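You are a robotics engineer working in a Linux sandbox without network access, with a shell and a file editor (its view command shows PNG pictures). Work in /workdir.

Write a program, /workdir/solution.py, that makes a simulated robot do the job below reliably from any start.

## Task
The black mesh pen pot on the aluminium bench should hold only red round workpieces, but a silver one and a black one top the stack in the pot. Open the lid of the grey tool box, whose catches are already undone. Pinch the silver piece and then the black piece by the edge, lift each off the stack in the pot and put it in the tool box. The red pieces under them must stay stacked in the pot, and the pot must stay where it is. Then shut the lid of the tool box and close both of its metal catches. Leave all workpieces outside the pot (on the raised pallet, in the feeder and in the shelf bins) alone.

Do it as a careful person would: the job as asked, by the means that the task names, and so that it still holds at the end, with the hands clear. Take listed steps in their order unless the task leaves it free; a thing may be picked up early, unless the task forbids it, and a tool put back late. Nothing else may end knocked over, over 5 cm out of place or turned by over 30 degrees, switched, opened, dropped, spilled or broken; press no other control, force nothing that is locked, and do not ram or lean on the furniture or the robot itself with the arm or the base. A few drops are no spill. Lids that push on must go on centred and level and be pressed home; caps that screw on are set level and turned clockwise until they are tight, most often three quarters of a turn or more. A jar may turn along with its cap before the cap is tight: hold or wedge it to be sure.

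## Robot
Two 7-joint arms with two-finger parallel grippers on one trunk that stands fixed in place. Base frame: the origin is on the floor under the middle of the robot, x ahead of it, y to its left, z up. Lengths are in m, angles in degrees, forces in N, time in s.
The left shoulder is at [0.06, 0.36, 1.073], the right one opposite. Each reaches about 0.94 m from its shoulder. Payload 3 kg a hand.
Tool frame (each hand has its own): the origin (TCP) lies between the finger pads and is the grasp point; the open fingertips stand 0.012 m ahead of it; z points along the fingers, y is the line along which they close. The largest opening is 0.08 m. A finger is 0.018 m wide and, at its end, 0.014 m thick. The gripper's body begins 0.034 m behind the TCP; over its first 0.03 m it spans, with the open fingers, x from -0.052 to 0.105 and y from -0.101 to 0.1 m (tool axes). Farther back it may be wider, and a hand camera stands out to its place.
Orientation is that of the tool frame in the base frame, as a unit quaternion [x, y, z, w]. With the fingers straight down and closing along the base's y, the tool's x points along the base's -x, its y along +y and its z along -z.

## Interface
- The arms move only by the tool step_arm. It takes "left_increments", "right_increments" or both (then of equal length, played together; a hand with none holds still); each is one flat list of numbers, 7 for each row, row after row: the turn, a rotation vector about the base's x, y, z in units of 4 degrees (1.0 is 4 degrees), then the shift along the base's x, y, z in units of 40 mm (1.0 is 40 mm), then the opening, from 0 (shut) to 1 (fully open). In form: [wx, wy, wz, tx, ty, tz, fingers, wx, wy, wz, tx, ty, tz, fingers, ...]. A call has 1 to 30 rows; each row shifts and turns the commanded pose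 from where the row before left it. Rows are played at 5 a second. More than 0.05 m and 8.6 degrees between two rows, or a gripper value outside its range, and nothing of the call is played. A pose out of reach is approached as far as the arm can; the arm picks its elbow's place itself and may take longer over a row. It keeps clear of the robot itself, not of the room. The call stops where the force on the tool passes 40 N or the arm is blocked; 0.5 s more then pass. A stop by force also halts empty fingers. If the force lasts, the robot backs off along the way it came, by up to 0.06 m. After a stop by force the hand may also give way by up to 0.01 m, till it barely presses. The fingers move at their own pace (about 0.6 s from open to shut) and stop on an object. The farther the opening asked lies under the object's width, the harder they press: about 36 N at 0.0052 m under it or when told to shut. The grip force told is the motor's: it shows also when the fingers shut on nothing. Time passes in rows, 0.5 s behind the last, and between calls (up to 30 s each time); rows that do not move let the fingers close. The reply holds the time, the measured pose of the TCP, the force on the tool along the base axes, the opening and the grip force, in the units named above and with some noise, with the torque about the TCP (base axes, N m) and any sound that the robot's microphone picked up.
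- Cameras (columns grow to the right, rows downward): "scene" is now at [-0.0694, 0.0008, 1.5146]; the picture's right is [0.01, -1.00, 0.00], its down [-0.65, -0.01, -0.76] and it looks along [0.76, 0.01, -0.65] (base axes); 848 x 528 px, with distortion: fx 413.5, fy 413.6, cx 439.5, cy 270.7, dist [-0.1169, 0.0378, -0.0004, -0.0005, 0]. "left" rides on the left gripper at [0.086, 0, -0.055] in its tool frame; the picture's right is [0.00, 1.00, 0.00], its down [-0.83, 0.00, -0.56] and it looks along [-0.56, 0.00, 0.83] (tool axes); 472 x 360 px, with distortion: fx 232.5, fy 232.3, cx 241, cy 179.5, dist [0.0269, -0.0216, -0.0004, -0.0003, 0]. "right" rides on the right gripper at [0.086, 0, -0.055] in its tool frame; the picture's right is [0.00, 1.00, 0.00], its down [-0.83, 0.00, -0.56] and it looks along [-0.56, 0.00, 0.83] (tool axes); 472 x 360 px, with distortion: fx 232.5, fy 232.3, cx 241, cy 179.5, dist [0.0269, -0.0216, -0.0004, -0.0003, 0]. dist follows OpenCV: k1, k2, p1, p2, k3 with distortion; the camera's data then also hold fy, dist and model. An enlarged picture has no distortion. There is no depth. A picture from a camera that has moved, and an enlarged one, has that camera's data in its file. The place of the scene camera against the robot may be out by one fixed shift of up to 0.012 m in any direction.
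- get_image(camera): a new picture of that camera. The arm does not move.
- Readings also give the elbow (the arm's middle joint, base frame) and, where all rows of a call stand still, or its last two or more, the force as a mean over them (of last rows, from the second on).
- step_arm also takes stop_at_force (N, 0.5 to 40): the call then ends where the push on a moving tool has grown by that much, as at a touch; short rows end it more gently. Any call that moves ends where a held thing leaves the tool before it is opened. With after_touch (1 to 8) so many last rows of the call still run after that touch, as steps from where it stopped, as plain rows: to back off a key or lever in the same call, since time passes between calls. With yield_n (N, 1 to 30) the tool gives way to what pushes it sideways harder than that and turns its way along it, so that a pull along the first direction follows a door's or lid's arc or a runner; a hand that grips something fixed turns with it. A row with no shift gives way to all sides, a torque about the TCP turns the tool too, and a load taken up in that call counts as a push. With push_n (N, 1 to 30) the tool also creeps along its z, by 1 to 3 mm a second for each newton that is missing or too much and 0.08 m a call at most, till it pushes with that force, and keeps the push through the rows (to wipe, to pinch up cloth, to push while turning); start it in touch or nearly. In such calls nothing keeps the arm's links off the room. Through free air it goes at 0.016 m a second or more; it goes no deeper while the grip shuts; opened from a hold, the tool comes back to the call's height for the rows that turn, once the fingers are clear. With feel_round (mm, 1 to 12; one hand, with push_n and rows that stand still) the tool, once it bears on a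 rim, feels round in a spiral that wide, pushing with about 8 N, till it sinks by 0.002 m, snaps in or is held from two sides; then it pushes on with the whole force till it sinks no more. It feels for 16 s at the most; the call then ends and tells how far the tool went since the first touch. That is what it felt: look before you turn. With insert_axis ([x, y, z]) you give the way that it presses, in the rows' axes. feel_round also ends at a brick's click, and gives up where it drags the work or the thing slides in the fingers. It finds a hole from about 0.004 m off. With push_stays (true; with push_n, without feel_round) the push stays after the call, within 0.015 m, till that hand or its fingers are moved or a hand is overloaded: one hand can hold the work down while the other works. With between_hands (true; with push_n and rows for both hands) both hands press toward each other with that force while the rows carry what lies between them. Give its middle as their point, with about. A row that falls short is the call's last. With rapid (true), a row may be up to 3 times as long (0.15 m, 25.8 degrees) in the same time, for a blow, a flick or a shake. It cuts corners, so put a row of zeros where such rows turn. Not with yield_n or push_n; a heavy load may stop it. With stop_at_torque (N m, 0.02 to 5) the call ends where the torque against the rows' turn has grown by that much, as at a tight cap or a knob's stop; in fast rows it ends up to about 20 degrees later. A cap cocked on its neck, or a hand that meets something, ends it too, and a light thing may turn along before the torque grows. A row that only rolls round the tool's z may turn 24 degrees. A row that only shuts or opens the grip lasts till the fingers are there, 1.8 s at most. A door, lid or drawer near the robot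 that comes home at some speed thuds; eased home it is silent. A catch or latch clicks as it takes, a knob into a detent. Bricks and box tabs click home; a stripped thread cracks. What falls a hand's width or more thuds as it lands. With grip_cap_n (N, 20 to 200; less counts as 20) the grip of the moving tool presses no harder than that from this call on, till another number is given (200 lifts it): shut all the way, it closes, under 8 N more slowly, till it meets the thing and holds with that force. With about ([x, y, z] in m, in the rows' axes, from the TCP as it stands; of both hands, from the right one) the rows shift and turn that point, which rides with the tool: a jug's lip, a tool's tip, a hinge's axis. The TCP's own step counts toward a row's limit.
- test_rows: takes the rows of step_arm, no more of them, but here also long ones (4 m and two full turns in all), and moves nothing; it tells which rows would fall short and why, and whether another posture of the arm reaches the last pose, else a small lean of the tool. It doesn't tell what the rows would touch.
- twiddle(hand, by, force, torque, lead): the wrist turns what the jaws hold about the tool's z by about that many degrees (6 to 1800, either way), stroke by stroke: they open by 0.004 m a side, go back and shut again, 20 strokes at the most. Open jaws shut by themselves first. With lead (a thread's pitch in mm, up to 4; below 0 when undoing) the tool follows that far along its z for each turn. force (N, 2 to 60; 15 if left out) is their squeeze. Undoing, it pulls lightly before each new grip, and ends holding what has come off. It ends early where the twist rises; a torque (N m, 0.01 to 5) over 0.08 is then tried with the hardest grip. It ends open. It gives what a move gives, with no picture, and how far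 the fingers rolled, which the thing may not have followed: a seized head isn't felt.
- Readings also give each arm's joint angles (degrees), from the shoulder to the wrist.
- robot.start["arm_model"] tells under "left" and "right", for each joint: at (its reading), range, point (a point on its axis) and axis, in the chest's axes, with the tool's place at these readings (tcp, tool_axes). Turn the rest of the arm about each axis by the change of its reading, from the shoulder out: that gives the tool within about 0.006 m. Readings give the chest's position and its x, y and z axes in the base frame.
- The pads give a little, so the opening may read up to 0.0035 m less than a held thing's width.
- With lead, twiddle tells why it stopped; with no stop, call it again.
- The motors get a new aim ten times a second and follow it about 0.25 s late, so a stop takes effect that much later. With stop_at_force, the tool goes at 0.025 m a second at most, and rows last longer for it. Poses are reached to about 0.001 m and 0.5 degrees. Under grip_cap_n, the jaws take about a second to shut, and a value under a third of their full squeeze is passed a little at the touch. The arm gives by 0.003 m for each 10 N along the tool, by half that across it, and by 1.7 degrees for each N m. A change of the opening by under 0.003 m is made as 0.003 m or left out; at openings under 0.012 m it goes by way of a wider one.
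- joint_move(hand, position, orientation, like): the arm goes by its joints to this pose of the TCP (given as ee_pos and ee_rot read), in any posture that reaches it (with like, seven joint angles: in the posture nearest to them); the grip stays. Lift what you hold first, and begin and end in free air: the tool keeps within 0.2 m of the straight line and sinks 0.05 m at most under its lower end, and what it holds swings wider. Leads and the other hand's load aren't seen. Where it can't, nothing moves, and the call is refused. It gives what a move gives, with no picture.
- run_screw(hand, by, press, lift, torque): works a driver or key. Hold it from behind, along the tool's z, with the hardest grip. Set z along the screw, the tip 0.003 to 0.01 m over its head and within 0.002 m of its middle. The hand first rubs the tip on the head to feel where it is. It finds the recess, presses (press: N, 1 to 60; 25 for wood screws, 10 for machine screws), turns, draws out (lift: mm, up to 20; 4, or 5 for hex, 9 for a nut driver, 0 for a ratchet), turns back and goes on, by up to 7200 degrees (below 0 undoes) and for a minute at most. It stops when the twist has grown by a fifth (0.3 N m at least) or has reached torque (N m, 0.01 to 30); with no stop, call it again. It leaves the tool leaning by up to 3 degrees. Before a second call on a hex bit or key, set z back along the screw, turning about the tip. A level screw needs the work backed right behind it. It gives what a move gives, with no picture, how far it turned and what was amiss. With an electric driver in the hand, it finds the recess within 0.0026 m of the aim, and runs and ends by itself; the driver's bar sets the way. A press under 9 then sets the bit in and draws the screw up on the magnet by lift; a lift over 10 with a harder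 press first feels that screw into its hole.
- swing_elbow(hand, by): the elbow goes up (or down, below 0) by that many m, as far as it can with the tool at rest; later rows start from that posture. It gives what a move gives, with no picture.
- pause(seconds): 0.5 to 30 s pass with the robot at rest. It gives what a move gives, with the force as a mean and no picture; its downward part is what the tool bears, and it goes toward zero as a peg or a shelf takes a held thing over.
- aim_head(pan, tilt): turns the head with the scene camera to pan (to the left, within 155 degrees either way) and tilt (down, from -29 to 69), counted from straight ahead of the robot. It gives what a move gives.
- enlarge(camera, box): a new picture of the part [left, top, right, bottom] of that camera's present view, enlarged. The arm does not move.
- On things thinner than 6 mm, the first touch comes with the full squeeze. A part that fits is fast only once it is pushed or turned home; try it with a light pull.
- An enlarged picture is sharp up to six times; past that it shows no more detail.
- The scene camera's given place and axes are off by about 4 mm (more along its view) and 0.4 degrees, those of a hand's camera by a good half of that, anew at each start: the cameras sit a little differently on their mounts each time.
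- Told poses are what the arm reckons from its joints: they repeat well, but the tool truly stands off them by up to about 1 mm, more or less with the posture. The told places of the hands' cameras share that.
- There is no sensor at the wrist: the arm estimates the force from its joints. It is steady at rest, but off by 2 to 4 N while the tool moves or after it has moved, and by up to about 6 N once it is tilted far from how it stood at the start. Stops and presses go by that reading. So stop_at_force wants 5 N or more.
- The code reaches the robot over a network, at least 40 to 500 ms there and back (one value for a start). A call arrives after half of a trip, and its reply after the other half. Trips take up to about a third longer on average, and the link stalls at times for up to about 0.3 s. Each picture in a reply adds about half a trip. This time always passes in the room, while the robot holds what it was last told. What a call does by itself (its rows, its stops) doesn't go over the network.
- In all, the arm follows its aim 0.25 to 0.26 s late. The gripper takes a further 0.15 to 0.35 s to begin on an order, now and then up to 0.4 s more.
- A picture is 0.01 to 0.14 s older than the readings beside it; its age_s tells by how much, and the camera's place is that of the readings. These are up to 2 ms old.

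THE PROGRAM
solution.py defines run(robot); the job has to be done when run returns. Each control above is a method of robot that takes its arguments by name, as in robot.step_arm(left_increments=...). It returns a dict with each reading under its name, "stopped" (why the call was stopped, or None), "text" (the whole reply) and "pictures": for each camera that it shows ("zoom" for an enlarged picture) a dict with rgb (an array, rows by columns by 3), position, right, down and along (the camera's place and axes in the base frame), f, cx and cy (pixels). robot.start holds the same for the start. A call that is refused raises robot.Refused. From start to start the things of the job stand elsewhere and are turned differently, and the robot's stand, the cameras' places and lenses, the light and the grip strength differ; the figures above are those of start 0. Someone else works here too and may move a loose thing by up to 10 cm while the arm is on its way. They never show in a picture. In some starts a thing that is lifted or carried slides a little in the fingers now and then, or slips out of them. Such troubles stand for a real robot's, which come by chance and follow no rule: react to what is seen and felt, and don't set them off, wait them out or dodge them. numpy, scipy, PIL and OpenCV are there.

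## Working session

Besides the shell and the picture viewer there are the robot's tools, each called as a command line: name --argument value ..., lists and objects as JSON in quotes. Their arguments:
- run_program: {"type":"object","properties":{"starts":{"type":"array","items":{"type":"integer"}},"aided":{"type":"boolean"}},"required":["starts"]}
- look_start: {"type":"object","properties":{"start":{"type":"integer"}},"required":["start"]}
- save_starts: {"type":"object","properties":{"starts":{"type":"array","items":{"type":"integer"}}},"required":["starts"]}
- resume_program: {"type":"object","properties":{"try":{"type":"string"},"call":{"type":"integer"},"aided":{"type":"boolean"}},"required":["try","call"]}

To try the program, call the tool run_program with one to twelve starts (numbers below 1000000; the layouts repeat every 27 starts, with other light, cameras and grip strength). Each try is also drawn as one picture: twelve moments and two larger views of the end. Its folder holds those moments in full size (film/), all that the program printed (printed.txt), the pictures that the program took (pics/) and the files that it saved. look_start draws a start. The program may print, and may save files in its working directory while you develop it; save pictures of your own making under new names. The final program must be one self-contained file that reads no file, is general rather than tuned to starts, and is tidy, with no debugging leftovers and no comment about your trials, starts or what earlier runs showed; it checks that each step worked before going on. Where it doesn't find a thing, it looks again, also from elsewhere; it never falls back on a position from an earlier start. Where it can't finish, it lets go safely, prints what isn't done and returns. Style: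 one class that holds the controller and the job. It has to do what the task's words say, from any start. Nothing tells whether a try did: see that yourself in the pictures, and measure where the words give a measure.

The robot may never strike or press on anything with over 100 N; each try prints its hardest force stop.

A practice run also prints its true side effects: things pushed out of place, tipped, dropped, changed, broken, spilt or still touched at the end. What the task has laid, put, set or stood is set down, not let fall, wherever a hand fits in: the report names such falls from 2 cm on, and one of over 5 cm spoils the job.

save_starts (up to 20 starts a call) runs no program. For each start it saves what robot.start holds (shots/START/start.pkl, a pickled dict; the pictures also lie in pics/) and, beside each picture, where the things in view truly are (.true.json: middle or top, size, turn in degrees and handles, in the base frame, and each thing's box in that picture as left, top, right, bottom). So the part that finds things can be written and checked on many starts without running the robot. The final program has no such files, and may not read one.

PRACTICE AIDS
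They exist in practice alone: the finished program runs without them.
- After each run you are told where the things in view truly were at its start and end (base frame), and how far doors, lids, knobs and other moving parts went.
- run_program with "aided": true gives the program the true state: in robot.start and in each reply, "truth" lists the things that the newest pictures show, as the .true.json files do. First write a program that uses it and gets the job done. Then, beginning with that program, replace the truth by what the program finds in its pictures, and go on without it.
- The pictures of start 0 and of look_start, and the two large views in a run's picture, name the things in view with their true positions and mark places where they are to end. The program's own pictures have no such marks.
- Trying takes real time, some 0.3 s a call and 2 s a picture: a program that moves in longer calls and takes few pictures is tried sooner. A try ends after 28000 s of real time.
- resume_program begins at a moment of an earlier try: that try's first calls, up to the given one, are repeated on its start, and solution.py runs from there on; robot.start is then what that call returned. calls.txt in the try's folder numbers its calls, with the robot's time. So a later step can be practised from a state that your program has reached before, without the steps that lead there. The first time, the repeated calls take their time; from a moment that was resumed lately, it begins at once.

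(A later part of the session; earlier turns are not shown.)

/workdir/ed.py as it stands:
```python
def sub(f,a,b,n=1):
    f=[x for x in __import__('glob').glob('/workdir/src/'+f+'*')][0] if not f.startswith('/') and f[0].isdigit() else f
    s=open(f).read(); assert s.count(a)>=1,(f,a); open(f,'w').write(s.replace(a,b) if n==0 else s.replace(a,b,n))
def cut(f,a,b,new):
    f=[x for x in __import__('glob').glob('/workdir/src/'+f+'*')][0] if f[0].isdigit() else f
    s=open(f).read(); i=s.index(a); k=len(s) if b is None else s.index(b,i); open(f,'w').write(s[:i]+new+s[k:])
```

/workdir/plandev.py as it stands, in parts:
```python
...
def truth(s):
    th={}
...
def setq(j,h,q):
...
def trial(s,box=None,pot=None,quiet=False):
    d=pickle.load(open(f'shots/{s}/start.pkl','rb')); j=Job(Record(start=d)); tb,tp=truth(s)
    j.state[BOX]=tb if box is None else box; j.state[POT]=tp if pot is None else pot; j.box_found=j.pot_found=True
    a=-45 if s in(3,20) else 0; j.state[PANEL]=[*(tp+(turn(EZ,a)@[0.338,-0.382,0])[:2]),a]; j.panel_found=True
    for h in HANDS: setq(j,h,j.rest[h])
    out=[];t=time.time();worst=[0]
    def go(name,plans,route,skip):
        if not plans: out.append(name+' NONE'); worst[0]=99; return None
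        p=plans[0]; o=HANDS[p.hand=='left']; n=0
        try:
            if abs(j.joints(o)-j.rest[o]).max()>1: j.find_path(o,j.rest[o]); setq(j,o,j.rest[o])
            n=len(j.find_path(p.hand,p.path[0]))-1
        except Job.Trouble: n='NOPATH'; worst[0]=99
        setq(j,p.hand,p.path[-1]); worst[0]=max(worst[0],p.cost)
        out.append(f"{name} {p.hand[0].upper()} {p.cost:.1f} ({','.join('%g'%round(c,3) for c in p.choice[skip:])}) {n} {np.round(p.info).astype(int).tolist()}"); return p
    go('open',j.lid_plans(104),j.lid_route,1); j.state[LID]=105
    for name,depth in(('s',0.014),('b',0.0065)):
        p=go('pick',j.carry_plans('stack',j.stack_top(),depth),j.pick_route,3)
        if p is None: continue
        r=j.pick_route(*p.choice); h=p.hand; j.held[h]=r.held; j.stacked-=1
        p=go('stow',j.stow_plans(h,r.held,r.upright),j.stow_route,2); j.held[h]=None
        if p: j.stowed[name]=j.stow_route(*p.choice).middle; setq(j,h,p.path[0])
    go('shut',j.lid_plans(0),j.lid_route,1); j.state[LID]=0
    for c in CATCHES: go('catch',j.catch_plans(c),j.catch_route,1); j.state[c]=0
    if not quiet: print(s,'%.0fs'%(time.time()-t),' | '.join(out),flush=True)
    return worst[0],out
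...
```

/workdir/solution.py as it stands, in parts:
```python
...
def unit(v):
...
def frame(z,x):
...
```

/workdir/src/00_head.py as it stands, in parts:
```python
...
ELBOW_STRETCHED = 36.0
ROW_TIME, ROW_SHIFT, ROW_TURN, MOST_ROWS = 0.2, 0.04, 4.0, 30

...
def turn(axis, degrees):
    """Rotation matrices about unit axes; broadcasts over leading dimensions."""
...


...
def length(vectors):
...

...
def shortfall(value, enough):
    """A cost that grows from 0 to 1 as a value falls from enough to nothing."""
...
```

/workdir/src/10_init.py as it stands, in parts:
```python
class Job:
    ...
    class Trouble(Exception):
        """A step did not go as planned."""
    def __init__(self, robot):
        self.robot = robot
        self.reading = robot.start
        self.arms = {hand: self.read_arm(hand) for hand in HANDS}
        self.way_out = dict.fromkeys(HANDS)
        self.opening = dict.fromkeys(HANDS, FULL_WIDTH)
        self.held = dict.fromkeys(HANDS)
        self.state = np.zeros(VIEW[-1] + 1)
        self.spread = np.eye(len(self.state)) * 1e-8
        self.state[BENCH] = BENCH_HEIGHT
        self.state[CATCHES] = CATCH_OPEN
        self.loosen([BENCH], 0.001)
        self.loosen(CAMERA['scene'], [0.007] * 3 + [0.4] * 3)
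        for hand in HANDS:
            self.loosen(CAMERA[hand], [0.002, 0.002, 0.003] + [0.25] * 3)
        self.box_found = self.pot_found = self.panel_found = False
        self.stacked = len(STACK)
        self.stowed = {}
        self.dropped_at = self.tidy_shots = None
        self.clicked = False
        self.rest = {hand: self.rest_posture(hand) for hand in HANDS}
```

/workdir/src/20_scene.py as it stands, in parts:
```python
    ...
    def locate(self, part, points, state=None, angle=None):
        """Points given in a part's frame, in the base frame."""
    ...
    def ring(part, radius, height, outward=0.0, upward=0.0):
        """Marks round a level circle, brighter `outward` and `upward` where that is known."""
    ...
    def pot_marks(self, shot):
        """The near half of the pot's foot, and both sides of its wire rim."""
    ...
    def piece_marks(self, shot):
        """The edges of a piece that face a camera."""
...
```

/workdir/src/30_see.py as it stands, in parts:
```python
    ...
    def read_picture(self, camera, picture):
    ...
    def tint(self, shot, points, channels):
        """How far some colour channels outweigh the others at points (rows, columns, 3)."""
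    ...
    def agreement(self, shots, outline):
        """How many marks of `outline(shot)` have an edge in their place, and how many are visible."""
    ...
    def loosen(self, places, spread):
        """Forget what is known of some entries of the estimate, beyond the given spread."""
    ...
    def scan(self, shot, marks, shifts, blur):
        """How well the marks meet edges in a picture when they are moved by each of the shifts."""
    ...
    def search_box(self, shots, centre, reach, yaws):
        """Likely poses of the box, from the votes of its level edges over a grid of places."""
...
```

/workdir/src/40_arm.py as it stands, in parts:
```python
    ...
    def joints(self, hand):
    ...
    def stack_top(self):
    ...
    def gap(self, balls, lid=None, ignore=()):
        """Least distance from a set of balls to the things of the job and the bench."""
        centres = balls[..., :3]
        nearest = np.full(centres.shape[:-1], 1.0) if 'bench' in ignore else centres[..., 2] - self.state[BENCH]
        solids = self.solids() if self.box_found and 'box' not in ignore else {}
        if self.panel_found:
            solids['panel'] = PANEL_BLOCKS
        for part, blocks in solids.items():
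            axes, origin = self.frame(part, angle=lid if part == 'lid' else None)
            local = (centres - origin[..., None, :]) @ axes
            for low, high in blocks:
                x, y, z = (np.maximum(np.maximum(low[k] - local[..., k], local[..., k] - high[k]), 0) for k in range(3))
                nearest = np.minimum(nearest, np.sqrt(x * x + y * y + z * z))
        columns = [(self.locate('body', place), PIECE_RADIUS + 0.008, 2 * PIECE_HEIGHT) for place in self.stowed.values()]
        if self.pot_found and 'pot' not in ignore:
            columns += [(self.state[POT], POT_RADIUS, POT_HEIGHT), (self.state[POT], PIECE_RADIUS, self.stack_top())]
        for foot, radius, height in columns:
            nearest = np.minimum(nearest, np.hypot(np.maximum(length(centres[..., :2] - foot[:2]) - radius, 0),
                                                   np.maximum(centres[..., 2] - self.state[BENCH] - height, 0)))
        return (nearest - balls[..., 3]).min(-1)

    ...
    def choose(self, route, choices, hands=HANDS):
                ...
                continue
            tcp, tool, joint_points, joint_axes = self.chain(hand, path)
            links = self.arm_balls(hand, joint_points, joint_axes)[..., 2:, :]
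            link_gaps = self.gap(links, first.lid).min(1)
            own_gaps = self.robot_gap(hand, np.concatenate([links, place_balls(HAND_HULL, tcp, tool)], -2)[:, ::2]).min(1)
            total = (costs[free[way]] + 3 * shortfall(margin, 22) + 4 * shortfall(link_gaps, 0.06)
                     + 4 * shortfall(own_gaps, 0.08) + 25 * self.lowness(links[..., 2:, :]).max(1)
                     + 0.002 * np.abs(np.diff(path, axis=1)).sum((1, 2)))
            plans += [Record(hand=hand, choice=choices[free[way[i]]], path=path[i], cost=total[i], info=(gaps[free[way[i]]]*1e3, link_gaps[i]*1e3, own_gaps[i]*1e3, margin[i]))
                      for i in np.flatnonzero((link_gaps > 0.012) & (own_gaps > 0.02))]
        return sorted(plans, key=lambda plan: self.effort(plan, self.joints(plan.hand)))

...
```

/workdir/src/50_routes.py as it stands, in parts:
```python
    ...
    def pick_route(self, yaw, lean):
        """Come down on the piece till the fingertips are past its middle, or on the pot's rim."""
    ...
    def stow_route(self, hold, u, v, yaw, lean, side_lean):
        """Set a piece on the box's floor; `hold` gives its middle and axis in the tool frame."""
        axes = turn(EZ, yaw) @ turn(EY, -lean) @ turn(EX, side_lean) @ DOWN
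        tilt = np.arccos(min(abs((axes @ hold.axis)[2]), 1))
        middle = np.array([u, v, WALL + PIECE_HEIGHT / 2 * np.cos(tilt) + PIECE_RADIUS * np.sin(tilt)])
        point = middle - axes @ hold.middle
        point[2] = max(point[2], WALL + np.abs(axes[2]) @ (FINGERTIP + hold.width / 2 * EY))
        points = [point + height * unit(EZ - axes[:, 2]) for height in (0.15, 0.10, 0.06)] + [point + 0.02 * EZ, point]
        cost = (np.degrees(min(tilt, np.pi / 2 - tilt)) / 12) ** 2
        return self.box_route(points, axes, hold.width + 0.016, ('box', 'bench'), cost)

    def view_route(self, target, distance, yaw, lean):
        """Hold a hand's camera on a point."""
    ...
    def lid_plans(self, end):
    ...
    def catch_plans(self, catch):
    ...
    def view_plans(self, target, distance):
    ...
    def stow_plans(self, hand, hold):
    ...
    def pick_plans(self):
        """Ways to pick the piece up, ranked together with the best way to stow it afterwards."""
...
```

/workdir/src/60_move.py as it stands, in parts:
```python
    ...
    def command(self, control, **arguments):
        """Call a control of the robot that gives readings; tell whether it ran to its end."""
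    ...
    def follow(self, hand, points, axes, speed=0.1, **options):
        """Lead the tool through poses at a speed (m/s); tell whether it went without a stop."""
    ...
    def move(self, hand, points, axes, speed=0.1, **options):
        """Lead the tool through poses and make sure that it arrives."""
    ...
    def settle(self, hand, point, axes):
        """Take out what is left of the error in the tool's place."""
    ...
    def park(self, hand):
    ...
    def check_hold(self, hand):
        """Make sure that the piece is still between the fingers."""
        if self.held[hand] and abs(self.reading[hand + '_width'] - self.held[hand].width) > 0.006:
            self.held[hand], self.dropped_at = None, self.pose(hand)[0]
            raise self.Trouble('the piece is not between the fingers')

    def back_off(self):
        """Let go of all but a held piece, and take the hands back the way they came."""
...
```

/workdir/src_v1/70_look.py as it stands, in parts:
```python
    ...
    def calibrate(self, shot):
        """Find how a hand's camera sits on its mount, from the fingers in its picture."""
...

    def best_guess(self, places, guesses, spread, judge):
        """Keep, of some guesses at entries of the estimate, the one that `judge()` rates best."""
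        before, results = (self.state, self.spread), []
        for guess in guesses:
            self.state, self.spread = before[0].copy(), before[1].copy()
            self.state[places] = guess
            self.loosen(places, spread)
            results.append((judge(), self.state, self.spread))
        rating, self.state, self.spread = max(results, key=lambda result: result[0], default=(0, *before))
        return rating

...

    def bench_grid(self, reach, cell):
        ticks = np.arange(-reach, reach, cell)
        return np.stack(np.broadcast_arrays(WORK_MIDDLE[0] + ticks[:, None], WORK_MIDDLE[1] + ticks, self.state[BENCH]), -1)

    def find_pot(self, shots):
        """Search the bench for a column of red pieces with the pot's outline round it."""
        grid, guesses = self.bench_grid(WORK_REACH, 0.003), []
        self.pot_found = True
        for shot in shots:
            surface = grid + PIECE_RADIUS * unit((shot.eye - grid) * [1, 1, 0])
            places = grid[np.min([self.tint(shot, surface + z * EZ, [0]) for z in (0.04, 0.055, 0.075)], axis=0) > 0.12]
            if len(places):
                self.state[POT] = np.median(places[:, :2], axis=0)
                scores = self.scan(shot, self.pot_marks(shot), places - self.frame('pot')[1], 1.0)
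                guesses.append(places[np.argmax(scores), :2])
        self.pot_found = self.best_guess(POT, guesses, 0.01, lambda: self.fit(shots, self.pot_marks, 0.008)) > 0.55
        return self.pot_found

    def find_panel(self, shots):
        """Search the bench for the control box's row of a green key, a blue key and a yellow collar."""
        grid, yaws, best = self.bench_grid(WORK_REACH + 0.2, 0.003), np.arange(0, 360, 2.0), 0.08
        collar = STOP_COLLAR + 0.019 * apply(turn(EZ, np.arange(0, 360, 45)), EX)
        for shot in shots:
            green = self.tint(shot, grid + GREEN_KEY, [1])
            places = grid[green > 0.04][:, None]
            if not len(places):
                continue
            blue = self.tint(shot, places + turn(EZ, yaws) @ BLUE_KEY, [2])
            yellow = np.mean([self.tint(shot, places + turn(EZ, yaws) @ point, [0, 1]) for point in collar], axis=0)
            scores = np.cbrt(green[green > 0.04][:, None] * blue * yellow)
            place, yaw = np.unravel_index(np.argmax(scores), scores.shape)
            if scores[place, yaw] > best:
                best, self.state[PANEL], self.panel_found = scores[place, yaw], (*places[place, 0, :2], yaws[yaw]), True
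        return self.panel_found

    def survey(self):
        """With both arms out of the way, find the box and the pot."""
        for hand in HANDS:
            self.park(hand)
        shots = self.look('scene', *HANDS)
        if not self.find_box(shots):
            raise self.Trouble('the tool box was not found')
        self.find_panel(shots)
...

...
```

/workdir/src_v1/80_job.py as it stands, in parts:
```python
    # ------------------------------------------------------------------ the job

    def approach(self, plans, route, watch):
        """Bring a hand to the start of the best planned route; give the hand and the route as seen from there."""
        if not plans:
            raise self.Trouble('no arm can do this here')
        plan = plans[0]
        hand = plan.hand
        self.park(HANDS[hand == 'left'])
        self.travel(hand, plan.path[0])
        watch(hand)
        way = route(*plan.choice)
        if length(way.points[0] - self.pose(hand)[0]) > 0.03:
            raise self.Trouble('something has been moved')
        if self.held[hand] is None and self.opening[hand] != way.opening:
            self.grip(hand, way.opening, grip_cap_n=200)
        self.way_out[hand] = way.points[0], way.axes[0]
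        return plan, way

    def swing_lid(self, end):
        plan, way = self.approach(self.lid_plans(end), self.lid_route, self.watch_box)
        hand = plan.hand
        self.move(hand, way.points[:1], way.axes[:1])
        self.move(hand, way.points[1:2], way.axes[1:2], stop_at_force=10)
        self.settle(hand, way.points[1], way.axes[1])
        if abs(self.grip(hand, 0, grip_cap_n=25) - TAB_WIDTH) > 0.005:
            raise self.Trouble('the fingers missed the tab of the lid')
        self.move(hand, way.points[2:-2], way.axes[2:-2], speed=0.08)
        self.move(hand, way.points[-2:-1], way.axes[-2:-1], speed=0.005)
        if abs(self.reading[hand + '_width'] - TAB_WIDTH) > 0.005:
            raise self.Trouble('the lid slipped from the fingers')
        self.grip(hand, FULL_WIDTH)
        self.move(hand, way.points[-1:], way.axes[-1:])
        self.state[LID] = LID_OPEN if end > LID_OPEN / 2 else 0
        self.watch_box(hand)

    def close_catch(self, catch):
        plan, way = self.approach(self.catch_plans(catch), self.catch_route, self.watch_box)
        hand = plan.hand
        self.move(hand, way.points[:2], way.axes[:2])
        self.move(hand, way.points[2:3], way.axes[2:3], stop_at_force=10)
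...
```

```bash
cd /workdir; python3 - <<'EOF'
from ed import *
sub('60',"""        if self.held[hand] and abs(self.reading[hand + '_width'] - self.held[hand].width) > 0.006:
""","""        hold = self.held[hand]
        if hold and (abs(self.reading[hand + '_width'] - hold.width) > 0.006 or 'left the tool' in str(self.reading['stopped'])):
""")
sub('10',"self.dropped_at = self.tidy_shots = None","self.dropped_at = self.tidy_shots = self.plan = None\n        self.failed_plans = []")
sub('40',"""            plans += [Record(""","""            for failed in self.failed_plans:
                total += 3 * (failed.hand == hand) * shortfall(np.abs(path[:, 0] - failed.path[0]).max(1), 50)
            plans += [Record(""")
cut('70',"    def best_guess","    def bench_grid",'''    def best_guess(self, places, guesses, spread, judge, needed):
        """Keep the guess at some entries of the estimate that `judge()` rates best, if it is good enough."""
        before = self.state, self.spread
        results = [(needed, *before)]
        for guess in guesses:
            self.state, self.spread = before[0].copy(), before[1].copy()
            self.state[places] = guess
            self.loosen(places, spread)
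            results.append((judge(), self.state, self.spread))
        rating, self.state, self.spread = max(results, key=lambda result: result[0])
        return rating > needed

    def find_box(self, shots, lids):
        """Find the box with its lid at one of some angles; once it is known, round its last place."""
        def judge():
            share = self.fit(shots, self.box_marks, 0.01)
            matched, total = self.agreement(shots, self.front_marks)
            return share + 0.2 * (matched - 0.55 * total) / (total + 30)

        known, last, last_lid, guesses = self.box_found, self.state[BOX], self.state[LID], []
        for self.state[LID] in lids:
            if known:
                pose = self.search_box(shots[:1], last[:2], 0.13, last[2] + np.arange(-24, 25, 3.0))[0]
                poses = [last, pose] if (np.abs(pose - last) > [0.012, 0.012, 4]).any() else [last]
            else:
                poses = self.search_box(shots[:1], WORK_MIDDLE, WORK_REACH, np.arange(0, 180, 3.0))
                poses += [pose + [0, 0, 180] for pose in poses]
            guesses += [(*pose, self.state[LID]) for pose in poses]
        self.state[LID], self.box_found = last_lid, True
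        spread = [0.006, 0.006, 1.5, 1e-4] if known else [0.02, 0.02, 4, 1e-4]
        found = self.best_guess(BOX + [LID], guesses, spread, judge, 0.5 if known else 0.6)
        self.box_found = known or found
        return found

''')
cut('70',"    def find_pot","    def find_panel",'''    def find_pot(self, shots):
        """Find the pot where it last was, or else round a column of red pieces."""
        def judge():
            return self.fit(shots, self.pot_marks, 0.007)

        known, last = self.pot_found, self.state[POT]
        grid, guesses = self.bench_grid(WORK_REACH, 0.003), [last] if known else []
        for shot in shots:
            surface = grid + PIECE_RADIUS * unit((shot.eye - grid) * [1, 1, 0])
            places = grid[np.min([self.tint(shot, surface + z * EZ, [0]) for z in (0.04, 0.055, 0.075)], axis=0) > 0.12]
            if len(places):
                self.state[POT] = np.median(places[:, :2], axis=0)
                scores = self.scan(shot, self.pot_marks(shot), places - self.frame('pot')[1], 1.0)
                guesses.append(places[np.argmax(scores), :2])
        self.state[POT], self.pot_found = last, True
        found = self.best_guess(POT, guesses, 0.006, judge, 0.45 if known else 0.5)
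        self.pot_found = known or found
        return found

''')
cut('70',"    def survey",None,'''    def spot_piece(self, shots, guesses, reach):
        """Find a piece within reach (sideways) of some guesses at its middle and axis."""
        before, ticks = self.state[PIECE], np.linspace(-reach, reach, 2 * int(reach / 0.002) + 1)
        shifts, results = np.array(list(itertools.product(ticks, ticks, [0]))), []
        for self.state[PIECE] in guesses:
            scores = sum(self.scan(shot, self.piece_marks(shot), shifts, 1.5) for shot in shots)
            results.append((scores.max(), self.state[PIECE] + np.append(shifts[np.argmax(scores)], [0, 0, 0])))
        self.state[PIECE] = before
        guesses = [guess for _, guess in sorted(results, key=lambda result: -result[0])[:6]]
        return self.best_guess(PIECE, guesses, [0.003, 0.003, 0.0015] + [0.04] * 3,
                               lambda: self.fit(shots, self.piece_marks, 0.004), 0.5)

    def stack_piece(self):
        """Middle and axis of the piece that tops the stack."""
        return np.append(self.locate('pot', (self.stack_top() - PIECE_HEIGHT / 2) * EZ), EZ)

    def piece_is_red(self, shot):
        axes, middle = self.frame('piece')
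        face = self.ring('piece', PIECE_RADIUS / 2, np.copysign(PIECE_HEIGHT / 2, (shot.eye - middle) @ axes[:, 2]))
        return np.median(self.tint(shot, self.locate('piece', face.points)[None], [0])) > 0.12

    def look_at(self, target, distance):
        """Bring a free hand's camera over a point; give its picture, if an arm gets there."""
        for plan in self.view_plans(target, distance):
            if not self.held[plan.hand]:
                self.park(HANDS[plan.hand == 'left'])
                self.travel(plan.hand, plan.path[0])
                return self.look(plan.hand)
        return []

    def search(self, name, find, shots, last=None):
        """Run `find` on pictures, and on more of them from above till it succeeds."""
        places = [] if last is None else [last]
        places += [np.add(WORK_MIDDLE, (0, side)) for side in (0, 0.25, -0.25)]
        while not find(shots):
            if not places:
                raise self.Trouble(f'{name} was not found')
            shots = self.look_at(np.append(places.pop(0), self.state[BENCH]), 0.62) + shots[:2]

    def survey(self):
        """With both arms out of the way, find the box, the control box and the pot."""
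        for hand in HANDS:
            self.park(hand)
        shots = self.look('scene', *HANDS)
        self.tidy_shots = self.tidy_shots or shots
        lids = (0, LID_OPEN) if self.box_found else (0,)
        self.search('the tool box', lambda views: self.find_box(views, lids), shots, self.state[BOX[:2]] if self.box_found else None)
        self.search('the pen pot', self.find_pot, shots, self.state[POT] if self.pot_found else None)
        if not self.panel_found:
            self.find_panel(shots)

    def watch_box(self, hand, lids=None):
        """Fit the box from close by; give the pictures."""
        shots = self.look('scene', hand)
        if not self.find_box(shots, lids or [self.state[LID]]):
            raise self.Trouble('the tool box is not as it was')
        return shots

    def watch_piece(self, hand):
        """Fit the piece that is to be picked up from close by."""
        shots = self.look('scene', hand)
        if self.dropped_at is None:
            if not self.find_pot(shots):
                raise self.Trouble('the pen pot is not as it was')
            self.state[PIECE] = self.stack_piece()
        if not self.spot_piece(shots[1:], [self.state[PIECE]], 0.01) or self.piece_is_red(shots[1]):
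            raise self.Trouble('the piece is not where it was expected')

    def watch_hold(self, hand, shot):
        """See how the piece sits in the fingers, as it may have slid."""
        hold, (point, axes) = self.held[hand], self.pose(hand)
        guesses = [np.append(point + axes @ hold.middle - slid * EZ, axes @ hold.axis) for slid in np.arange(0, 0.021, 0.002)]
        if self.spot_piece([shot], guesses, 0):
            hold.middle, hold.axis = (self.state[PIECE[:3]] - point) @ axes, unit(self.state[PIECE[3:]]) @ axes

''')
open('src/80_job.py','w').write('''    # ------------------------------------------------------------------ the job

    def approach(self, find_plans, route, watch):
        """Bring a hand to the start of the best route, and give the hand and the route as seen from there."""
        for _ in range(3):
            plans = find_plans()
            if not plans:
                raise self.Trouble('no arm can do this here')
            self.plan, hand = plans[0], plans[0].hand
            self.park(HANDS[hand == 'left'])
            self.travel(hand, self.plan.path[0])
            watch(hand)
            way = route(*self.plan.choice)
            if length(way.points[0] - self.pose(hand)[0]) < 0.02:
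                if not self.held[hand] and self.opening[hand] != way.opening:
                    self.grip(hand, way.opening, grip_cap_n=200)
                self.way_out[hand] = way.points[0], way.axes[0]
                return hand, way
        raise self.Trouble('things keep moving')

    def swing_lid(self, end):
        """Take the lid by its tab and lead it to one of its ends."""
        if self.state[LID] == end:
            return
        hand, way = self.approach(lambda: self.lid_plans(min(end, LID_OPEN - 1)), self.lid_route, self.watch_box)
        self.move(hand, way.points[:1], way.axes[:1])
        self.move(hand, way.points[1:2], way.axes[1:2], stop_at_force=10)
        self.settle(hand, way.points[1], way.axes[1])
        if abs(self.grip(hand, 0, grip_cap_n=25) - TAB_WIDTH) > 0.005:
            raise self.Trouble('the fingers missed the tab of the lid')
        if not self.follow(hand, way.points[2:-2], way.axes[2:-2], speed=0.08):
            reached = 1 + np.argmin(length(way.points[1:-1] - self.pose(hand)[0]))
            self.follow(hand, way.points[reached:0:-1], way.axes[reached:0:-1], speed=0.05)
            raise self.Trouble('the lid was blocked')
        self.way_out[hand] = way.points[-1], way.axes[-1]
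        self.move(hand, way.points[-2:-1], way.axes[-2:-1], speed=0.005)
        self.grip(hand, FULL_WIDTH)
        self.move(hand, way.points[-1:], way.axes[-1:])
        self.state[LID], self.way_out[hand] = end, None
        self.watch_box(hand, (0, LID_OPEN))
        if self.state[LID] != end:
            raise self.Trouble('the lid slipped from the fingers')

    def take_piece(self, colour):
        """Pinch a piece and lift it, off the stack or from where it fell."""
        if self.dropped_at is None:
            self.state[PIECE] = self.stack_piece()
        else:
            self.find_piece()
        hand, way = self.approach(self.pick_plans, self.pick_route, self.watch_piece)
        self.move(hand, way.points[:2], way.axes[:2])
        self.watch_piece(hand)
        way = self.pick_route(*self.plan.choice)
        self.move(hand, way.points[1:2], way.axes[1:2])
        self.touch_down(hand, way.points[2], way.axes[2], 0.002 * way.on_rim)
        self.stacked, self.dropped_at = STACK.index(colour), None
        self.grip(hand, 0, grip_cap_n=200)
        self.held[hand] = way.hold
        self.check_hold(hand)
        self.move(hand, way.points[3:], way.axes[3:], speed=0.05)
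        self.way_out[hand] = None
        self.watch_hold(hand, *self.look(hand))

    def touch_down(self, hand, point, axes, beyond):
        """Go to a point, or on down by `beyond`, but no farther than to a touch near it."""
        for _ in range(3):
            before = self.pose(hand)[0]
            if self.follow(hand, [point - beyond * EZ], [axes], speed=0.02, stop_at_force=6):
                return self.settle(hand, point - beyond * EZ, axes)
            if length(self.pose(hand)[0] - point) < 0.004:
                return self.move(hand, [self.pose(hand)[0] + 0.0005 * EZ], [axes])
            if length(self.pose(hand)[0] - before) < 0.002:
                break
        raise self.Trouble(f'the {hand} hand met something on its way down')

    def stow_piece(self, colour, hand):
        """Set the piece in a hand down in the box."""
        def watch(_):
            self.watch_hold(hand, self.watch_box(hand)[1])

        _, way = self.approach(lambda: self.stow_plans(hand, self.held[hand]), self.stow_route, watch)
        self.move(hand, way.points[:-1], way.axes[:-1], speed=0.06)
        self.touch_down(hand, way.points[-1], way.axes[-1], 0.004)
        hold, self.held[hand] = self.held[hand], None
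        self.dropped_at, axes = self.pose(hand)
        self.grip(hand, way.opening)
        self.move(hand, way.points[-2::-1], way.axes[-2::-1])
        self.way_out[hand] = None
        self.state[PIECE] = np.append(self.dropped_at + axes @ hold.middle, axes @ hold.axis)
        if not self.spot_piece(self.look(hand), [self.state[PIECE]], 0.015):
            raise self.Trouble('the piece is not seen where it was set down')
        self.stowed[colour], self.dropped_at = self.state[PIECE[:2]], None

    def move_piece(self, colour):
        self.swing_lid(LID_OPEN)
        if not any(self.held.values()):
            self.take_piece(colour)
        self.stow_piece(colour, next(hand for hand in HANDS if self.held[hand]))

    def close_catch(self, catch):
        """Tip a catch up till it clicks."""
        self.swing_lid(0)
        hand, way = self.approach(lambda: self.catch_plans(catch), self.catch_route, self.watch_box)
        self.move(hand, way.points[:2], way.axes[:2])
        self.move(hand, way.points[2:3], way.axes[2:3], stop_at_force=10)
        self.clicked = False
        self.follow(hand, way.points[3:-1], way.axes[3:-1], stop_at_force=12)
        self.move(hand, way.points[-1:], way.axes[-1:])
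        self.way_out[hand] = None
        self.state[catch] = 0
        shots = self.watch_box(hand)
        if not self.clicked:
            self.state[catch] = CATCH_OPEN
            raise self.Trouble('the catch did not take')

    def attempt(self, name, step, *arguments):
        """Do a step, after a trouble anew from a fresh survey; tell whether it was done."""
        for tried in range(TRIES):
            try:
                if tried:
                    self.back_off()
                    self.survey()
                step(*arguments)
                return True
            except self.Trouble as trouble:
                print(f'While trying to {name}: {trouble}.')
                self.failed_plans += [self.plan] if self.plan else []
                self.plan = None
        return False

    def begin(self):
        for hand in HANDS:
            self.calibrate(*self.look(hand))
        self.command('aim_head', pan=0, tilt=48)
        self.survey()

    def withdraw(self):
        self.back_off()
        for hand in HANDS:
            self.park(hand)

    def work(self):
        steps = [('find the tool box and the pot', self.begin), ('open the lid', self.swing_lid, LID_OPEN),
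                 *((f'put the {colour} piece in the box', self.move_piece, colour) for colour in TO_MOVE),
                 ('shut the lid', self.swing_lid, 0),
                 *((f'close the {side} catch', self.close_catch, catch) for side, catch in zip(HANDS, CATCHES))]
        while steps and self.attempt(*steps[0]):
            steps.pop(0)
        self.attempt('take the hands away', self.withdraw)
        print('Not done: ' + '; '.join(step[0] for step in steps) + '.' if steps else 'The job is done.')


def run(robot):
    Job(robot).work()
''')
sub('40',"""[(self.locate('body', place), PIECE_RADIUS + 0.008, 2 * PIECE_HEIGHT) for place in self.stowed.values()]""","""[(place, PIECE_RADIUS + 0.008, 2 * PIECE_HEIGHT) for place in self.stowed.values()]""")
sub('00',"ROW_TIME, ROW_SHIFT","TRIES = 6\nROW_TIME, ROW_SHIFT")
sub('70',"    def look_at(",'''    def find_piece(self):
        raise SystemExit('dropped')

    def look_at(''')
EOF
cat > dev_tail.py <<'EOF'


import pickle, time, traceback
LOG = open('log.txt', 'w'); say = print
def print(*a): say(*a, file=LOG, flush=True)
def log(*a): say(*a, file=LOG, flush=True)
def print(*a): say(*a); log('>>>', *a)
HOOK = {}


class Tap:
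    """Development only: records every call and reply."""
    def __init__(s, robot):
        s.r, s.start, s.Refused, s.truth, s.n, s.pieces = robot, robot.start, robot.Refused, {}, 0, []
        s.note(robot.start)
    def note(s, reply):
        T = reply.get('truth')
        if T is not None:
            T = T['things'] if isinstance(T, dict) else T
            s.pieces = [t for t in T if t['name'] == 'round workpiece']
            s.truth.update({t['name']: t for t in T})
    def __getattr__(s, name):
        def call(**k):
            s.n += 1
            try:
                reply = getattr(s.r, name)(**k)
            except s.Refused as e:
                log('   REFUSED', s.n, name, str(e)[:100]); raise
            s.note(reply); s.last = reply
            odd = [l for l in reply['text'].split('\n') if l and not l.startswith(('time_s', 'left_', 'right_', 'chest', 'head pan', 'left joints', 'right joints'))] if name in ('step_arm', 'joint_move', 'pause') else []
            if odd: log('   #%d %s t=%.1f' % (s.n, name, reply['time_s']), ' / '.join(odd)[:130])
            return reply
        return call


class Dev(Job):
    def true_box(s):
        T = s.robot.truth
        if 'tool box lid' not in T: return None
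        lid = T['tool box lid']; a = np.array(lid['axis'], float); piv = np.array(lid['pivot'])
        yaw = np.degrees(np.arctan2(-a[0], a[1]))
        if 'tool box' in T:
            yaw = (yaw + (T['tool box']['yaw'] - yaw + 45) % 90 - 45 + yaw) / 2
        u = turn(EZ, yaw)[:2, 0]; c = piv[:2] - 0.104 * u
        if 'tool box' in T: c = (c + np.array(T['tool box']['centre'][:2]) + 0.002 * u) / 2
        return np.array([*c, yaw])
    def best_guess(s, places, guesses, spread, judge, needed):
        ratings = []
        def noted():
            ratings.append(judge()); return ratings[-1]
        ok = super().best_guess(places, guesses, spread, noted, needed)
        T = s.robot.truth; kind = {0: 'box', POT[0]: 'pot', PIECE[0]: 'piece'}.get(places[0], 'catch')
        line = '%s #%d t=%.0f %s %s' % (kind, s.robot.n, s.reading['time_s'], 'ok' if ok else 'FAIL', np.round(sorted(ratings)[::-1][:3], 2).tolist())
        if kind == 'box':
            tb = s.true_box() if s.aided else None
            if tb is None: line += ' %s lid %.0f' % (np.round(s.state[BOX], 3), s.state[LID])
            else:
                e = np.append(s.state[BOX[:2]] - tb[:2], 0) @ turn(EZ, tb[2])
                line += ' err %s %.1f lid %.0f/%s catches %s' % (np.round(e[:2] * 1e3, 1), (s.state[2] - tb[2] + 180) % 360 - 180, s.state[LID], T['tool box lid'].get('now'), [T.get('tool box %s catch' % h, {}).get('now') for h in HANDS])
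        elif kind in ('pot', 'piece'):
            p = s.state[PIECE[:3]] if kind == 'piece' else s.stack_piece()[:3]
            line += ' at %s' % np.round(p, 3)
            if kind == 'piece': line += ' tilt %.0f' % np.degrees(np.arccos(abs(unit(s.state[PIECE[3:]])[2])))
            if s.robot.pieces:
                t = min(s.robot.pieces, key=lambda t: length(p - t['centre'])); line += ' err %s true tilt %s' % (np.round((p - t['centre']) * 1e3, 1), t.get('tilt'))
        else: line += ' %s' % s.state[places]
        log(line); return ok
    def watch_hold(s, hand, shot):
        before = s.held[hand].middle; r = super().watch_hold(hand, shot)
        log('  HOLD', np.round(s.held[hand].middle * 1e3, 1), 'slid %.1f' % (1e3 * (s.held[hand].middle - before)[2])); return r
    def look(s, *cameras):
        shots = []
        for c in cameras:
            r = s.robot.get_image(camera=c)
            caller = [f.name for f in traceback.extract_stack()[-4:-1]]
            s.looks.append(dict(camera=c, n=s.robot.n, tag=caller, picture=r['pictures'][c], truth=r.get('truth'),
                                attrs=pickle.loads(pickle.dumps({k: getattr(s, k) for k in ('state', 'spread', 'stacked', 'held', 'stowed', 'box_found', 'pot_found', 'panel_found', 'dropped_at', 'opening')})),
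                                reading={k: v for k, v in s.reading.items() if k not in ('pictures', 'truth', 'text')}))
            shots.append(s.read_picture(c, r['pictures'][c]))
        return shots
    def approach(s, find_plans, route, *a):
        def noted():
            plans = find_plans()
            if plans:
                p = plans[0]; log('PLAN', route.__name__, p.hand, 'cost %.1f' % p.cost, [round(float(c), 3) for c in p.choice if np.isscalar(c)], np.round(p.info).astype(int).tolist() if hasattr(p, 'info') else '')
            return plans
        return super().approach(noted, route, *a)
    def grip(s, hand, opening, **k):
        w = super().grip(hand, opening, **k)
        if opening == 0: log('  grip #%d' % s.robot.n, w, s.reading[hand + '_grasp_force'], 'at', s.reading[hand + '_ee_pos'])
        return w
    def travel(s, hand, goal):
        super().travel(hand, goal); d = np.abs(s.joints(hand) - goal).max()
        if d > 3: log('  travel posture off by %.1f' % d, np.round(s.joints(hand) - goal))


def run(robot):
    job = Dev(Tap(robot)); job.looks = []; job.aided = 'truth' in robot.start
    start = dict(robot.start)
    try:
        job.work()
    except BaseException:
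        print(traceback.format_exc()[-700:])
    log('END t=%.0f calls %d cpu %.0f' % (job.reading['time_s'], job.robot.n, time.process_time()))
    pickle.dump(dict(start=start, looks=job.looks), open('looks.pkl', 'wb'))
EOF
cat > build.sh <<'EOF'
#!/bin/bash
# build.sh [dev|final] [extra tail]
cd /workdir; cat src/[0-9]*.py > solution.py
[ "$1" = dev ] && cat dev_tail.py $2 >> solution.py
python3 -c "import ast;ast.parse(open('/workdir/solution.py').read())" && wc -l solution.py
EOF
python3 - <<'EOF'
from ed import *
cut('plandev.py',"    for name,depth in","    go('shut'","""    for name in 'sb':
        j.state[PIECE]=j.stack_piece()
        p=go('pick',j.pick_plans(),j.pick_route,0)
        if p is None: continue
        r=j.pick_route(*p.choice); h=p.hand; j.held[h]=r.hold; j.stacked-=1; q=j.joints(h)
        p=go('stow',j.stow_plans(h,r.hold),j.stow_route,1); j.held[h]=None
        if p: w=j.stow_route(*p.choice); j.stowed[name]=(w.points[-1]+w.axes[-1]@r.hold.middle)[:2]; setq(j,h,p.path[0]); out[-1]+=' dq%d'%abs(q-p.path[0]).max()
""")
sub('plandev.py',"'%g'%round(c,3)","'%g'%round(c,3 if abs(c)<1 else 0)")
EOF
export OMP_NUM_THREADS=1; (python3 plandev.py 0 1 2 15 > p1.txt &  python3 plandev.py 16 3 12 20 > p2.txt; wait); cat p1.txt p2.txt
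```

```text
0 11s open R 1.6 (0,50,-5,0.07) 1 [21, 135, 135, 19] | pick L 3.6 (260,8) 1 [25, 36, 222, 48] | stow L 1.7 (-0.04,0.03,180,8,0) 3 [8, 54, 177, 45] dq94 | pick L 3.0 (280,8) 2 [35, 56, 229, 28] | stow L 1.3 (0.025,0.075,0,0,0) 3 [13, 53, 81, 27] dq131 | shut R 1.4 (0,50,-5,0.07) 1 [21, 135, 190, 21] | catch R 2.9 (0,41,16,0) 1 [19, 95, 192, 9] | catch R 1.2 (0,34,0,0) 1 [17, 88, 202, 37]
1 15s open L 1.6 (180,34,-5,0.07) 2 [21, 124, 56, 24] | pick L 2.1 (210,0) 2 [26, 141, 190, 26] | stow L 1.8 (-0.04,0.075,180,8,0) 3 [10, 56, 159, 45] dq29 | pick L 1.8 (220,0) 3 [31, 138, 190, 26] | stow L 1.3 (-0.025,-0.03,180,0,0) 3 [10, 56, 139, 63] dq36 | shut L 2.0 (180,34,8,0.07) 2 [21, 124, 60, 36] | catch L 2.3 (-145,34,0,0) 1 [13, 99, 53, 26] | catch L 6.9 (180,41,-32,0) 1 [5, 67, 23, 50]
2 8s open R 1.0 (0,50,-20,0.07) 1 [21, 135, 155, 45] | pick L 16.9 (270,40) 1 [13, 51, 225, 31] | stow L 6.9 (-0.055,-0.03,180,24,-14) 3 [8, 13, 183, 58] dq66 | pick L 15.2 (270,32) 4 [8, 28, 226, 31] | stow L 5.9 (0.04,0.075,0,16,0) 4 [8, 22, 160, 12] dq98 | shut R 1.0 (0,50,-5,0.07) 1 [21, 135, 165, 49] | catch R 1.2 (0,34,0,0) 1 [17, 88, 192, 30] | catch R 1.1 (0,34,0,0) 1 [17, 88, 192, 55]
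15 11s open R 0.8 (0,50,-20,0.07) 1 [21, 134, 191, 30] | pick R 11.8 (320,24) 3 [8, 34, 90, 9] | stow R 4.5 (-0.04,-0.075,180,8,0) 3 [8, 30, 189, 25] dq59 | pick R 10.4 (320,24) 3 [10, 33, 90, 10] | stow R 3.1 (0.04,-0.03,0,16,0) 3 [6, 41, 194, 52] dq187 | shut R 0.8 (0,50,-5,0.07) 2 [21, 134, 192, 37] | catch R 1.2 (0,34,0,0) 1 [17, 88, 216, 56] | catch R 5.9 (0,28,-48,1) 2 [10, 37, 205, 31]
16 18s open R 0.9 (0,50,-20,0.07) 1 [21, 137, 124, 35] | pick R 10.1 (240,16) 2 [23, 16, 102, 9] | stow R 4.0 (0.04,-0.075,0,16,0) 1 [4, 30, 204, 48] dq86 | pick R 10.4 (110,-24) 2 [32, 18, 58, 18] | stow R 3.5 (-0.025,-0.03,180,-8,0) 2 [9, 53, 210, 40] dq127 | shut R 0.9 (180,34,-20,0.07) 2 [21, 128, 94, 32] | catch R 1.4 (-145,41,0,0) 1 [18, 101, 195, 57] | catch R 1.9 (145,34,0,0) 1 [12, 88, 190, 22]
3 10s open R 1.1 (180,34,-5,0.07) 2 [21, 123, 171, 32] | pick L 7.7 (340,24) 1 [21, 96, 189, 12] | stow L 3.9 (0.04,0.075,0,8,0) 2 [8, 43, 190, 30] dq16 | pick L 7.7 (340,24) 2 [14, 85, 189, 12] | stow L 2.7 (-0.04,-0.075,180,16,0) 2 [6, 78, 191, 24] dq179 | shut R 1.1 (180,34,-5,0.07) 1 [21, 123, 185, 22] | catch R 1.3 (-145,41,0,0) 1 [18, 119, 147, 47] | catch R 1.4 (-145,41,0,0) 2 [18, 111, 142, 36]
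12 15s open R 0.9 (0,50,-20,0.07) 1 [21, 135, 102, 49] | pick R 3.5 (120,0) 2 [20, 55, 54, 34] | stow R 2.0 (0.04,-0.03,0,8,0) 3 [10, 50, 206, 46] dq65 | pick R 2.3 (320,8) 3 [37, 49, 103, 26] | stow R 1.2 (-0.025,-0.075,180,0,0) 3 [13, 59, 191, 22] dq62 | shut R 0.9 (180,41,-5,0.07) 1 [27, 129, 81, 21] | catch R 1.5 (-145,41,0,0) 1 [18, 100, 244, 33] | catch R 1.7 (145,34,0,0) 1 [13, 88, 220, 50]
20 11s open R 1.5 (180,34,-5,0.07) 2 [21, 124, 163, 19] | pick L 2.4 (270,8) 1 [25, 93, 190, 23] | stow L 1.6 (-0.04,-0.03,180,8,0) 3 [8, 56, 193, 30] dq73 | pick L 1.8 (190,0) 3 [38, 76, 190, 17] | stow L 1.3 (-0.025,0.075,180,0,0) 3 [10, 58, 191, 53] dq37 | shut R 1.8 (180,34,-5,0.07) 1 [21, 124, 182, 14] | catch R 1.5 (145,41,0,0) 1 [18, 113, 171, 35] | catch L 1.9 (145,34,0,0) 2 [13, 116, 66, 57]
```

```bash
cd /workdir; python3 - <<'EOF'
from ed import *
sub('50',"""        cost = (np.degrees(min(tilt, np.pi / 2 - tilt)) / 12) ** 2
""","""        cost = (np.degrees(min(tilt, np.pi / 2 - tilt)) / 12) ** 2
        if any(length(self.locate('body', middle)[:2] - place) < 3 * PIECE_RADIUS for place in self.stowed.values()):
            cost = np.inf
""")
EOF
./build.sh dev
```

```text
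1381 solution.py
```

run_program --starts '[15,0,12,4]' --aided true

```text
start 15: the program ran to its end; ended at 211 s after 130 calls; force stops 0; side effects: none; picture: runs/015_start15/film.png
truly, at the start (base frame, m): tool box lid middle [0.581, -0.008, 0.946], turned to -0.0 degrees (shut 0.0, open 105.0); round workpiece middle [0.53, 0.26, 0.897], turned -90.0 degrees; tool box middle [0.582, -0.009, 0.841], turned 133.0 degrees; round workpiece middle [0.53, 0.26, 0.874], turned -90.0 degrees; tool box left catch middle [0.588, -0.179, 0.861], turned to 100.0 degrees (shut 0.0, open 100.0); tool box right catch middle [0.751, -0.025, 0.861], turned to 100.0 degrees (shut 0.0, open 100.0); round workpiece middle [0.53, 0.26, 0.852], turned -90.0 degrees
truly, at the end (base frame, m): tool box lid middle [0.454, 0.114, 0.994], turned to 105.0 degrees (shut 0.0, open 105.0); round workpiece middle [0.53, 0.26, 0.897], turned -90.0 degrees; tool box middle [0.575, -0.01, 0.841], turned 135.0 degrees; round workpiece middle [0.53, 0.26, 0.874], turned -90.0 degrees; tool box left catch middle [0.586, -0.179, 0.861], turned to 100.0 degrees (shut 0.0, open 100.0); tool box right catch middle [0.745, -0.022, 0.861], turned to 100.0 degrees (shut 0.0, open 100.0); round workpiece middle [0.53, 0.26, 0.852], turned -90.0 degrees
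truly, parts that move: tool box lid turns from 0 (shut) to 105 (open) degrees: -0 at the start, -0 to 105 on the way, 105 at the end; tool box left catch turns from 0 (shut) to 100 (open) degrees: 100 at the start, 100 to 100 on the way, 100 at the end; tool box right catch turns from 0 (shut) to 100 (open) degrees: 100 at the start, 100 to 100 on the way, 100 at the end; emergency stop button slides from 0 (shut) to 6 (open) mm: 0 at the start, 0 to 0 on the way, 0 at the end; TEST key slides from 0 (shut) to 2 (open) mm: -0 at the start, -0 to -0 on the way, -0 at the end; FEED key slides from 0 (shut) to 2 (open) mm: -0 at the start, -0 to -0 on the way, -0 at the end; main switch turns from 0 (shut) to 90 (open) degrees: 0 at the start, 0 to 0 on the way, 0 at the end; feeder pusher slides from 0 (shut) to 75 (open) mm: 0 at the start, 0 to 0 on the way, 0 at the end
While trying to open the lid: the lid slipped from the fingers.
While trying to open the lid: the lid slipped from the fingers.
While trying to open the lid: the lid slipped from the fingers.
While trying to open the lid: the lid slipped from the fingers.
While trying to open the lid: the lid slipped from the fingers.
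While trying to open the lid: the lid slipped from the fingers.
Not done: open the lid; put the silver piece in the box; put the black piece in the box; shut the lid; close the left catch; close the right catch.

start 0: the program ran to its end; ended at 194 s after 129 calls; force stops 0; side effects: none; picture: runs/015_start0/film.png
truly, at the start (base frame, m): tool box lid middle [0.564, -0.193, 0.946], turned to -0.0 degrees (shut 0.0, open 105.0); round workpiece middle [0.58, 0.16, 0.897], turned -90.0 degrees; tool box middle [0.563, -0.195, 0.841], turned 62.0 degrees; round workpiece middle [0.58, 0.16, 0.874], turned -90.0 degrees; tool box left catch middle [0.404, -0.254, 0.861], turned to 100.0 degrees (shut 0.0, open 100.0); tool box right catch middle [0.6, -0.361, 0.861], turned to 100.0 degrees (shut 0.0, open 100.0); round workpiece middle [0.58, 0.16, 0.852], turned -90.0 degrees
truly, at the end (base frame, m): tool box lid middle [0.646, -0.04, 0.994], turned to 105.0 degrees (shut 0.0, open 105.0); round workpiece middle [0.58, 0.16, 0.897], turned -90.0 degrees; tool box middle [0.563, -0.192, 0.841], turned 61.0 degrees; round workpiece middle [0.58, 0.16, 0.874], turned -90.0 degrees; tool box left catch middle [0.403, -0.25, 0.861], turned to 100.0 degrees (shut 0.0, open 100.0); tool box right catch middle [0.599, -0.358, 0.861], turned to 100.0 degrees (shut 0.0, open 100.0); round workpiece middle [0.58, 0.16, 0.852], turned -90.0 degrees
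truly, parts that move: tool box lid turns from 0 (shut) to 105 (open) degrees: -0 at the start, -0 to 105 on the way, 105 at the end; tool box left catch turns from 0 (shut) to 100 (open) degrees: 100 at the start, 100 to 100 on the way, 100 at the end; tool box right catch turns from 0 (shut) to 100 (open) degrees: 100 at the start, 100 to 100 on the way, 100 at the end; emergency stop button slides from 0 (shut) to 6 (open) mm: 0 at the start, 0 to 0 on the way, 0 at the end; main switch turns from 0 (shut) to 90 (open) degrees: 0 at the start, 0 to 0 on the way, 0 at the end; FEED key slides from 0 (shut) to 2 (open) mm: -0 at the start, -0 to -0 on the way, -0 at the end; TEST key slides from 0 (shut) to 2 (open) mm: -0 at the start, -0 to -0 on the way, -0 at the end
While trying to open the lid: the lid slipped from the fingers.
While trying to open the lid: the lid slipped from the fingers.
While trying to open the lid: the lid slipped from the fingers.
While trying to open the lid: the lid slipped from the fingers.
While trying to open the lid: the lid slipped from the fingers.
While trying to open the lid: the lid slipped from the fingers.
Not done: open the lid; put the silver piece in the box; put the black piece in the box; shut the lid; close the left catch; close the right catch.

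start 12: the program ran to its end; ended at 229 s after 129 calls; force stops 0; side effects: none; picture: runs/015_start12/film.png
truly, at the start (base frame, m): tool box lid middle [0.52, -0.137, 0.946], turned to -0.0 degrees (shut 0.0, open 105.0); round workpiece middle [0.48, 0.21, 0.897], turned -90.0 degrees; tool box middle [0.521, -0.139, 0.841], turned 113.0 degrees; round workpiece middle [0.48, 0.21, 0.874], turned -90.0 degrees; tool box left catch middle [0.466, -0.3, 0.861], turned to 100.0 degrees (shut 0.0, open 100.0); tool box right catch middle [0.673, -0.214, 0.861], turned to 100.0 degrees (shut 0.0, open 100.0); round workpiece middle [0.48, 0.21, 0.852], turned -90.0 degrees
truly, at the end (base frame, m): tool box lid middle [0.448, 0.022, 0.994], turned to 105.0 degrees (shut 0.0, open 105.0); round workpiece middle [0.48, 0.21, 0.897], turned -90.0 degrees; tool box middle [0.516, -0.137, 0.841], turned 113.0 degrees; round workpiece middle [0.48, 0.21, 0.874], turned -90.0 degrees; tool box left catch middle [0.464, -0.299, 0.861], turned to 100.0 degrees (shut 0.0, open 100.0); tool box right catch middle [0.67, -0.21, 0.861], turned to 100.0 degrees (shut 0.0, open 100.0); round workpiece middle [0.48, 0.21, 0.852], turned -90.0 degrees
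truly, parts that move: tool box lid turns from 0 (shut) to 105 (open) degrees: -0 at the start, -0 to 105 on the way, 105 at the end; tool box left catch turns from 0 (shut) to 100 (open) degrees: 100 at the start, 100 to 100 on the way, 100 at the end; tool box right catch turns from 0 (shut) to 100 (open) degrees: 100 at the start, 100 to 100 on the way, 100 at the end; emergency stop button slides from 0 (shut) to 6 (open) mm: 0 at the start, 0 to 0 on the way, 0 at the end; TEST key slides from 0 (shut) to 2 (open) mm: -0 at the start, -0 to -0 on the way, -0 at the end; FEED key slides from 0 (shut) to 2 (open) mm: -0 at the start, -0 to -0 on the way, -0 at the end; main switch turns from 0 (shut) to 90 (open) degrees: 0 at the start, 0 to 0 on the way, 0 at the end
While trying to open the lid: the lid slipped from the fingers.
While trying to open the lid: the lid slipped from the fingers.
While trying to open the lid: the lid slipped from the fingers.
While trying to open the lid: the lid slipped from the fingers.
While trying to open the lid: the lid slipped from the fingers.
While trying to open the lid: the lid slipped from the fingers.
Not done: open the lid; put the silver piece in the box; put the black piece in the box; shut the lid; close the left catch; close the right catch.

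start 4: the program ran to its end; ended at 188 s after 126 calls; force stops 0; side effects: none; picture: runs/015_start4/film.png
truly, at the start (base frame, m): tool box lid middle [0.469, -0.114, 0.946], turned to -0.0 degrees (shut 0.0, open 105.0); round workpiece middle [0.48, 0.21, 0.897], turned -90.0 degrees; tool box middle [0.467, -0.114, 0.841], turned -18.0 degrees; round workpiece middle [0.48, 0.21, 0.874], turned -90.0 degrees; tool box left catch middle [0.379, 0.032, 0.861], turned to 100.0 degrees (shut 0.0, open 100.0); tool box right catch middle [0.311, -0.182, 0.861], turned to 100.0 degrees (shut 0.0, open 100.0); round workpiece middle [0.48, 0.21, 0.852], turned -90.0 degrees
truly, at the end (base frame, m): tool box lid middle [0.634, -0.166, 0.994], turned to 105.0 degrees (shut 0.0, open 105.0); round workpiece middle [0.48, 0.21, 0.897], turned -90.0 degrees; tool box middle [0.469, -0.113, 0.841], turned -18.0 degrees; round workpiece middle [0.48, 0.21, 0.874], turned -90.0 degrees; tool box left catch middle [0.381, 0.032, 0.861], turned to 100.0 degrees (shut 0.0, open 100.0); tool box right catch middle [0.313, -0.181, 0.861], turned to 100.0 degrees (shut 0.0, open 100.0); round workpiece middle [0.48, 0.21, 0.852], turned -90.0 degrees
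truly, parts that move: tool box lid turns from 0 (shut) to 105 (open) degrees: -0 at the start, -0 to 105 on the way, 105 at the end; tool box left catch turns from 0 (shut) to 100 (open) degrees: 100 at the start, 100 to 100 on the way, 100 at the end; tool box right catch turns from 0 (shut) to 100 (open) degrees: 100 at the start, 100 to 100 on the way, 100 at the end; top bench drawer unit drawer slides from 0 (shut) to 455 (open) mm: 0 at the start, 0 to 0 on the way, 0 at the end; main switch turns from 0 (shut) to 90 (open) degrees: 0 at the start, 0 to 0 on the way, 0 at the end; FEED key slides from 0 (shut) to 2 (open) mm: -0 at the start, -0 to -0 on the way, -0 at the end; emergency stop button slides from 0 (shut) to 6 (open) mm: 0 at the start, 0 to 0 on the way, 0 at the end; TEST key slides from 0 (shut) to 2 (open) mm: -0 at the start, -0 to -0 on the way, -0 at the end
While trying to open the lid: the lid slipped from the fingers.
While trying to open the lid: the lid slipped from the fingers.
While trying to open the lid: the lid slipped from the fingers.
While trying to open the lid: the lid slipped from the fingers.
While trying to open the lid: the lid slipped from the fingers.
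While trying to open the lid: the lid slipped from the fingers.
Not done: open the lid; put the silver piece in the box; put the black piece in the box; shut the lid; close the left catch; close the right catch.
```

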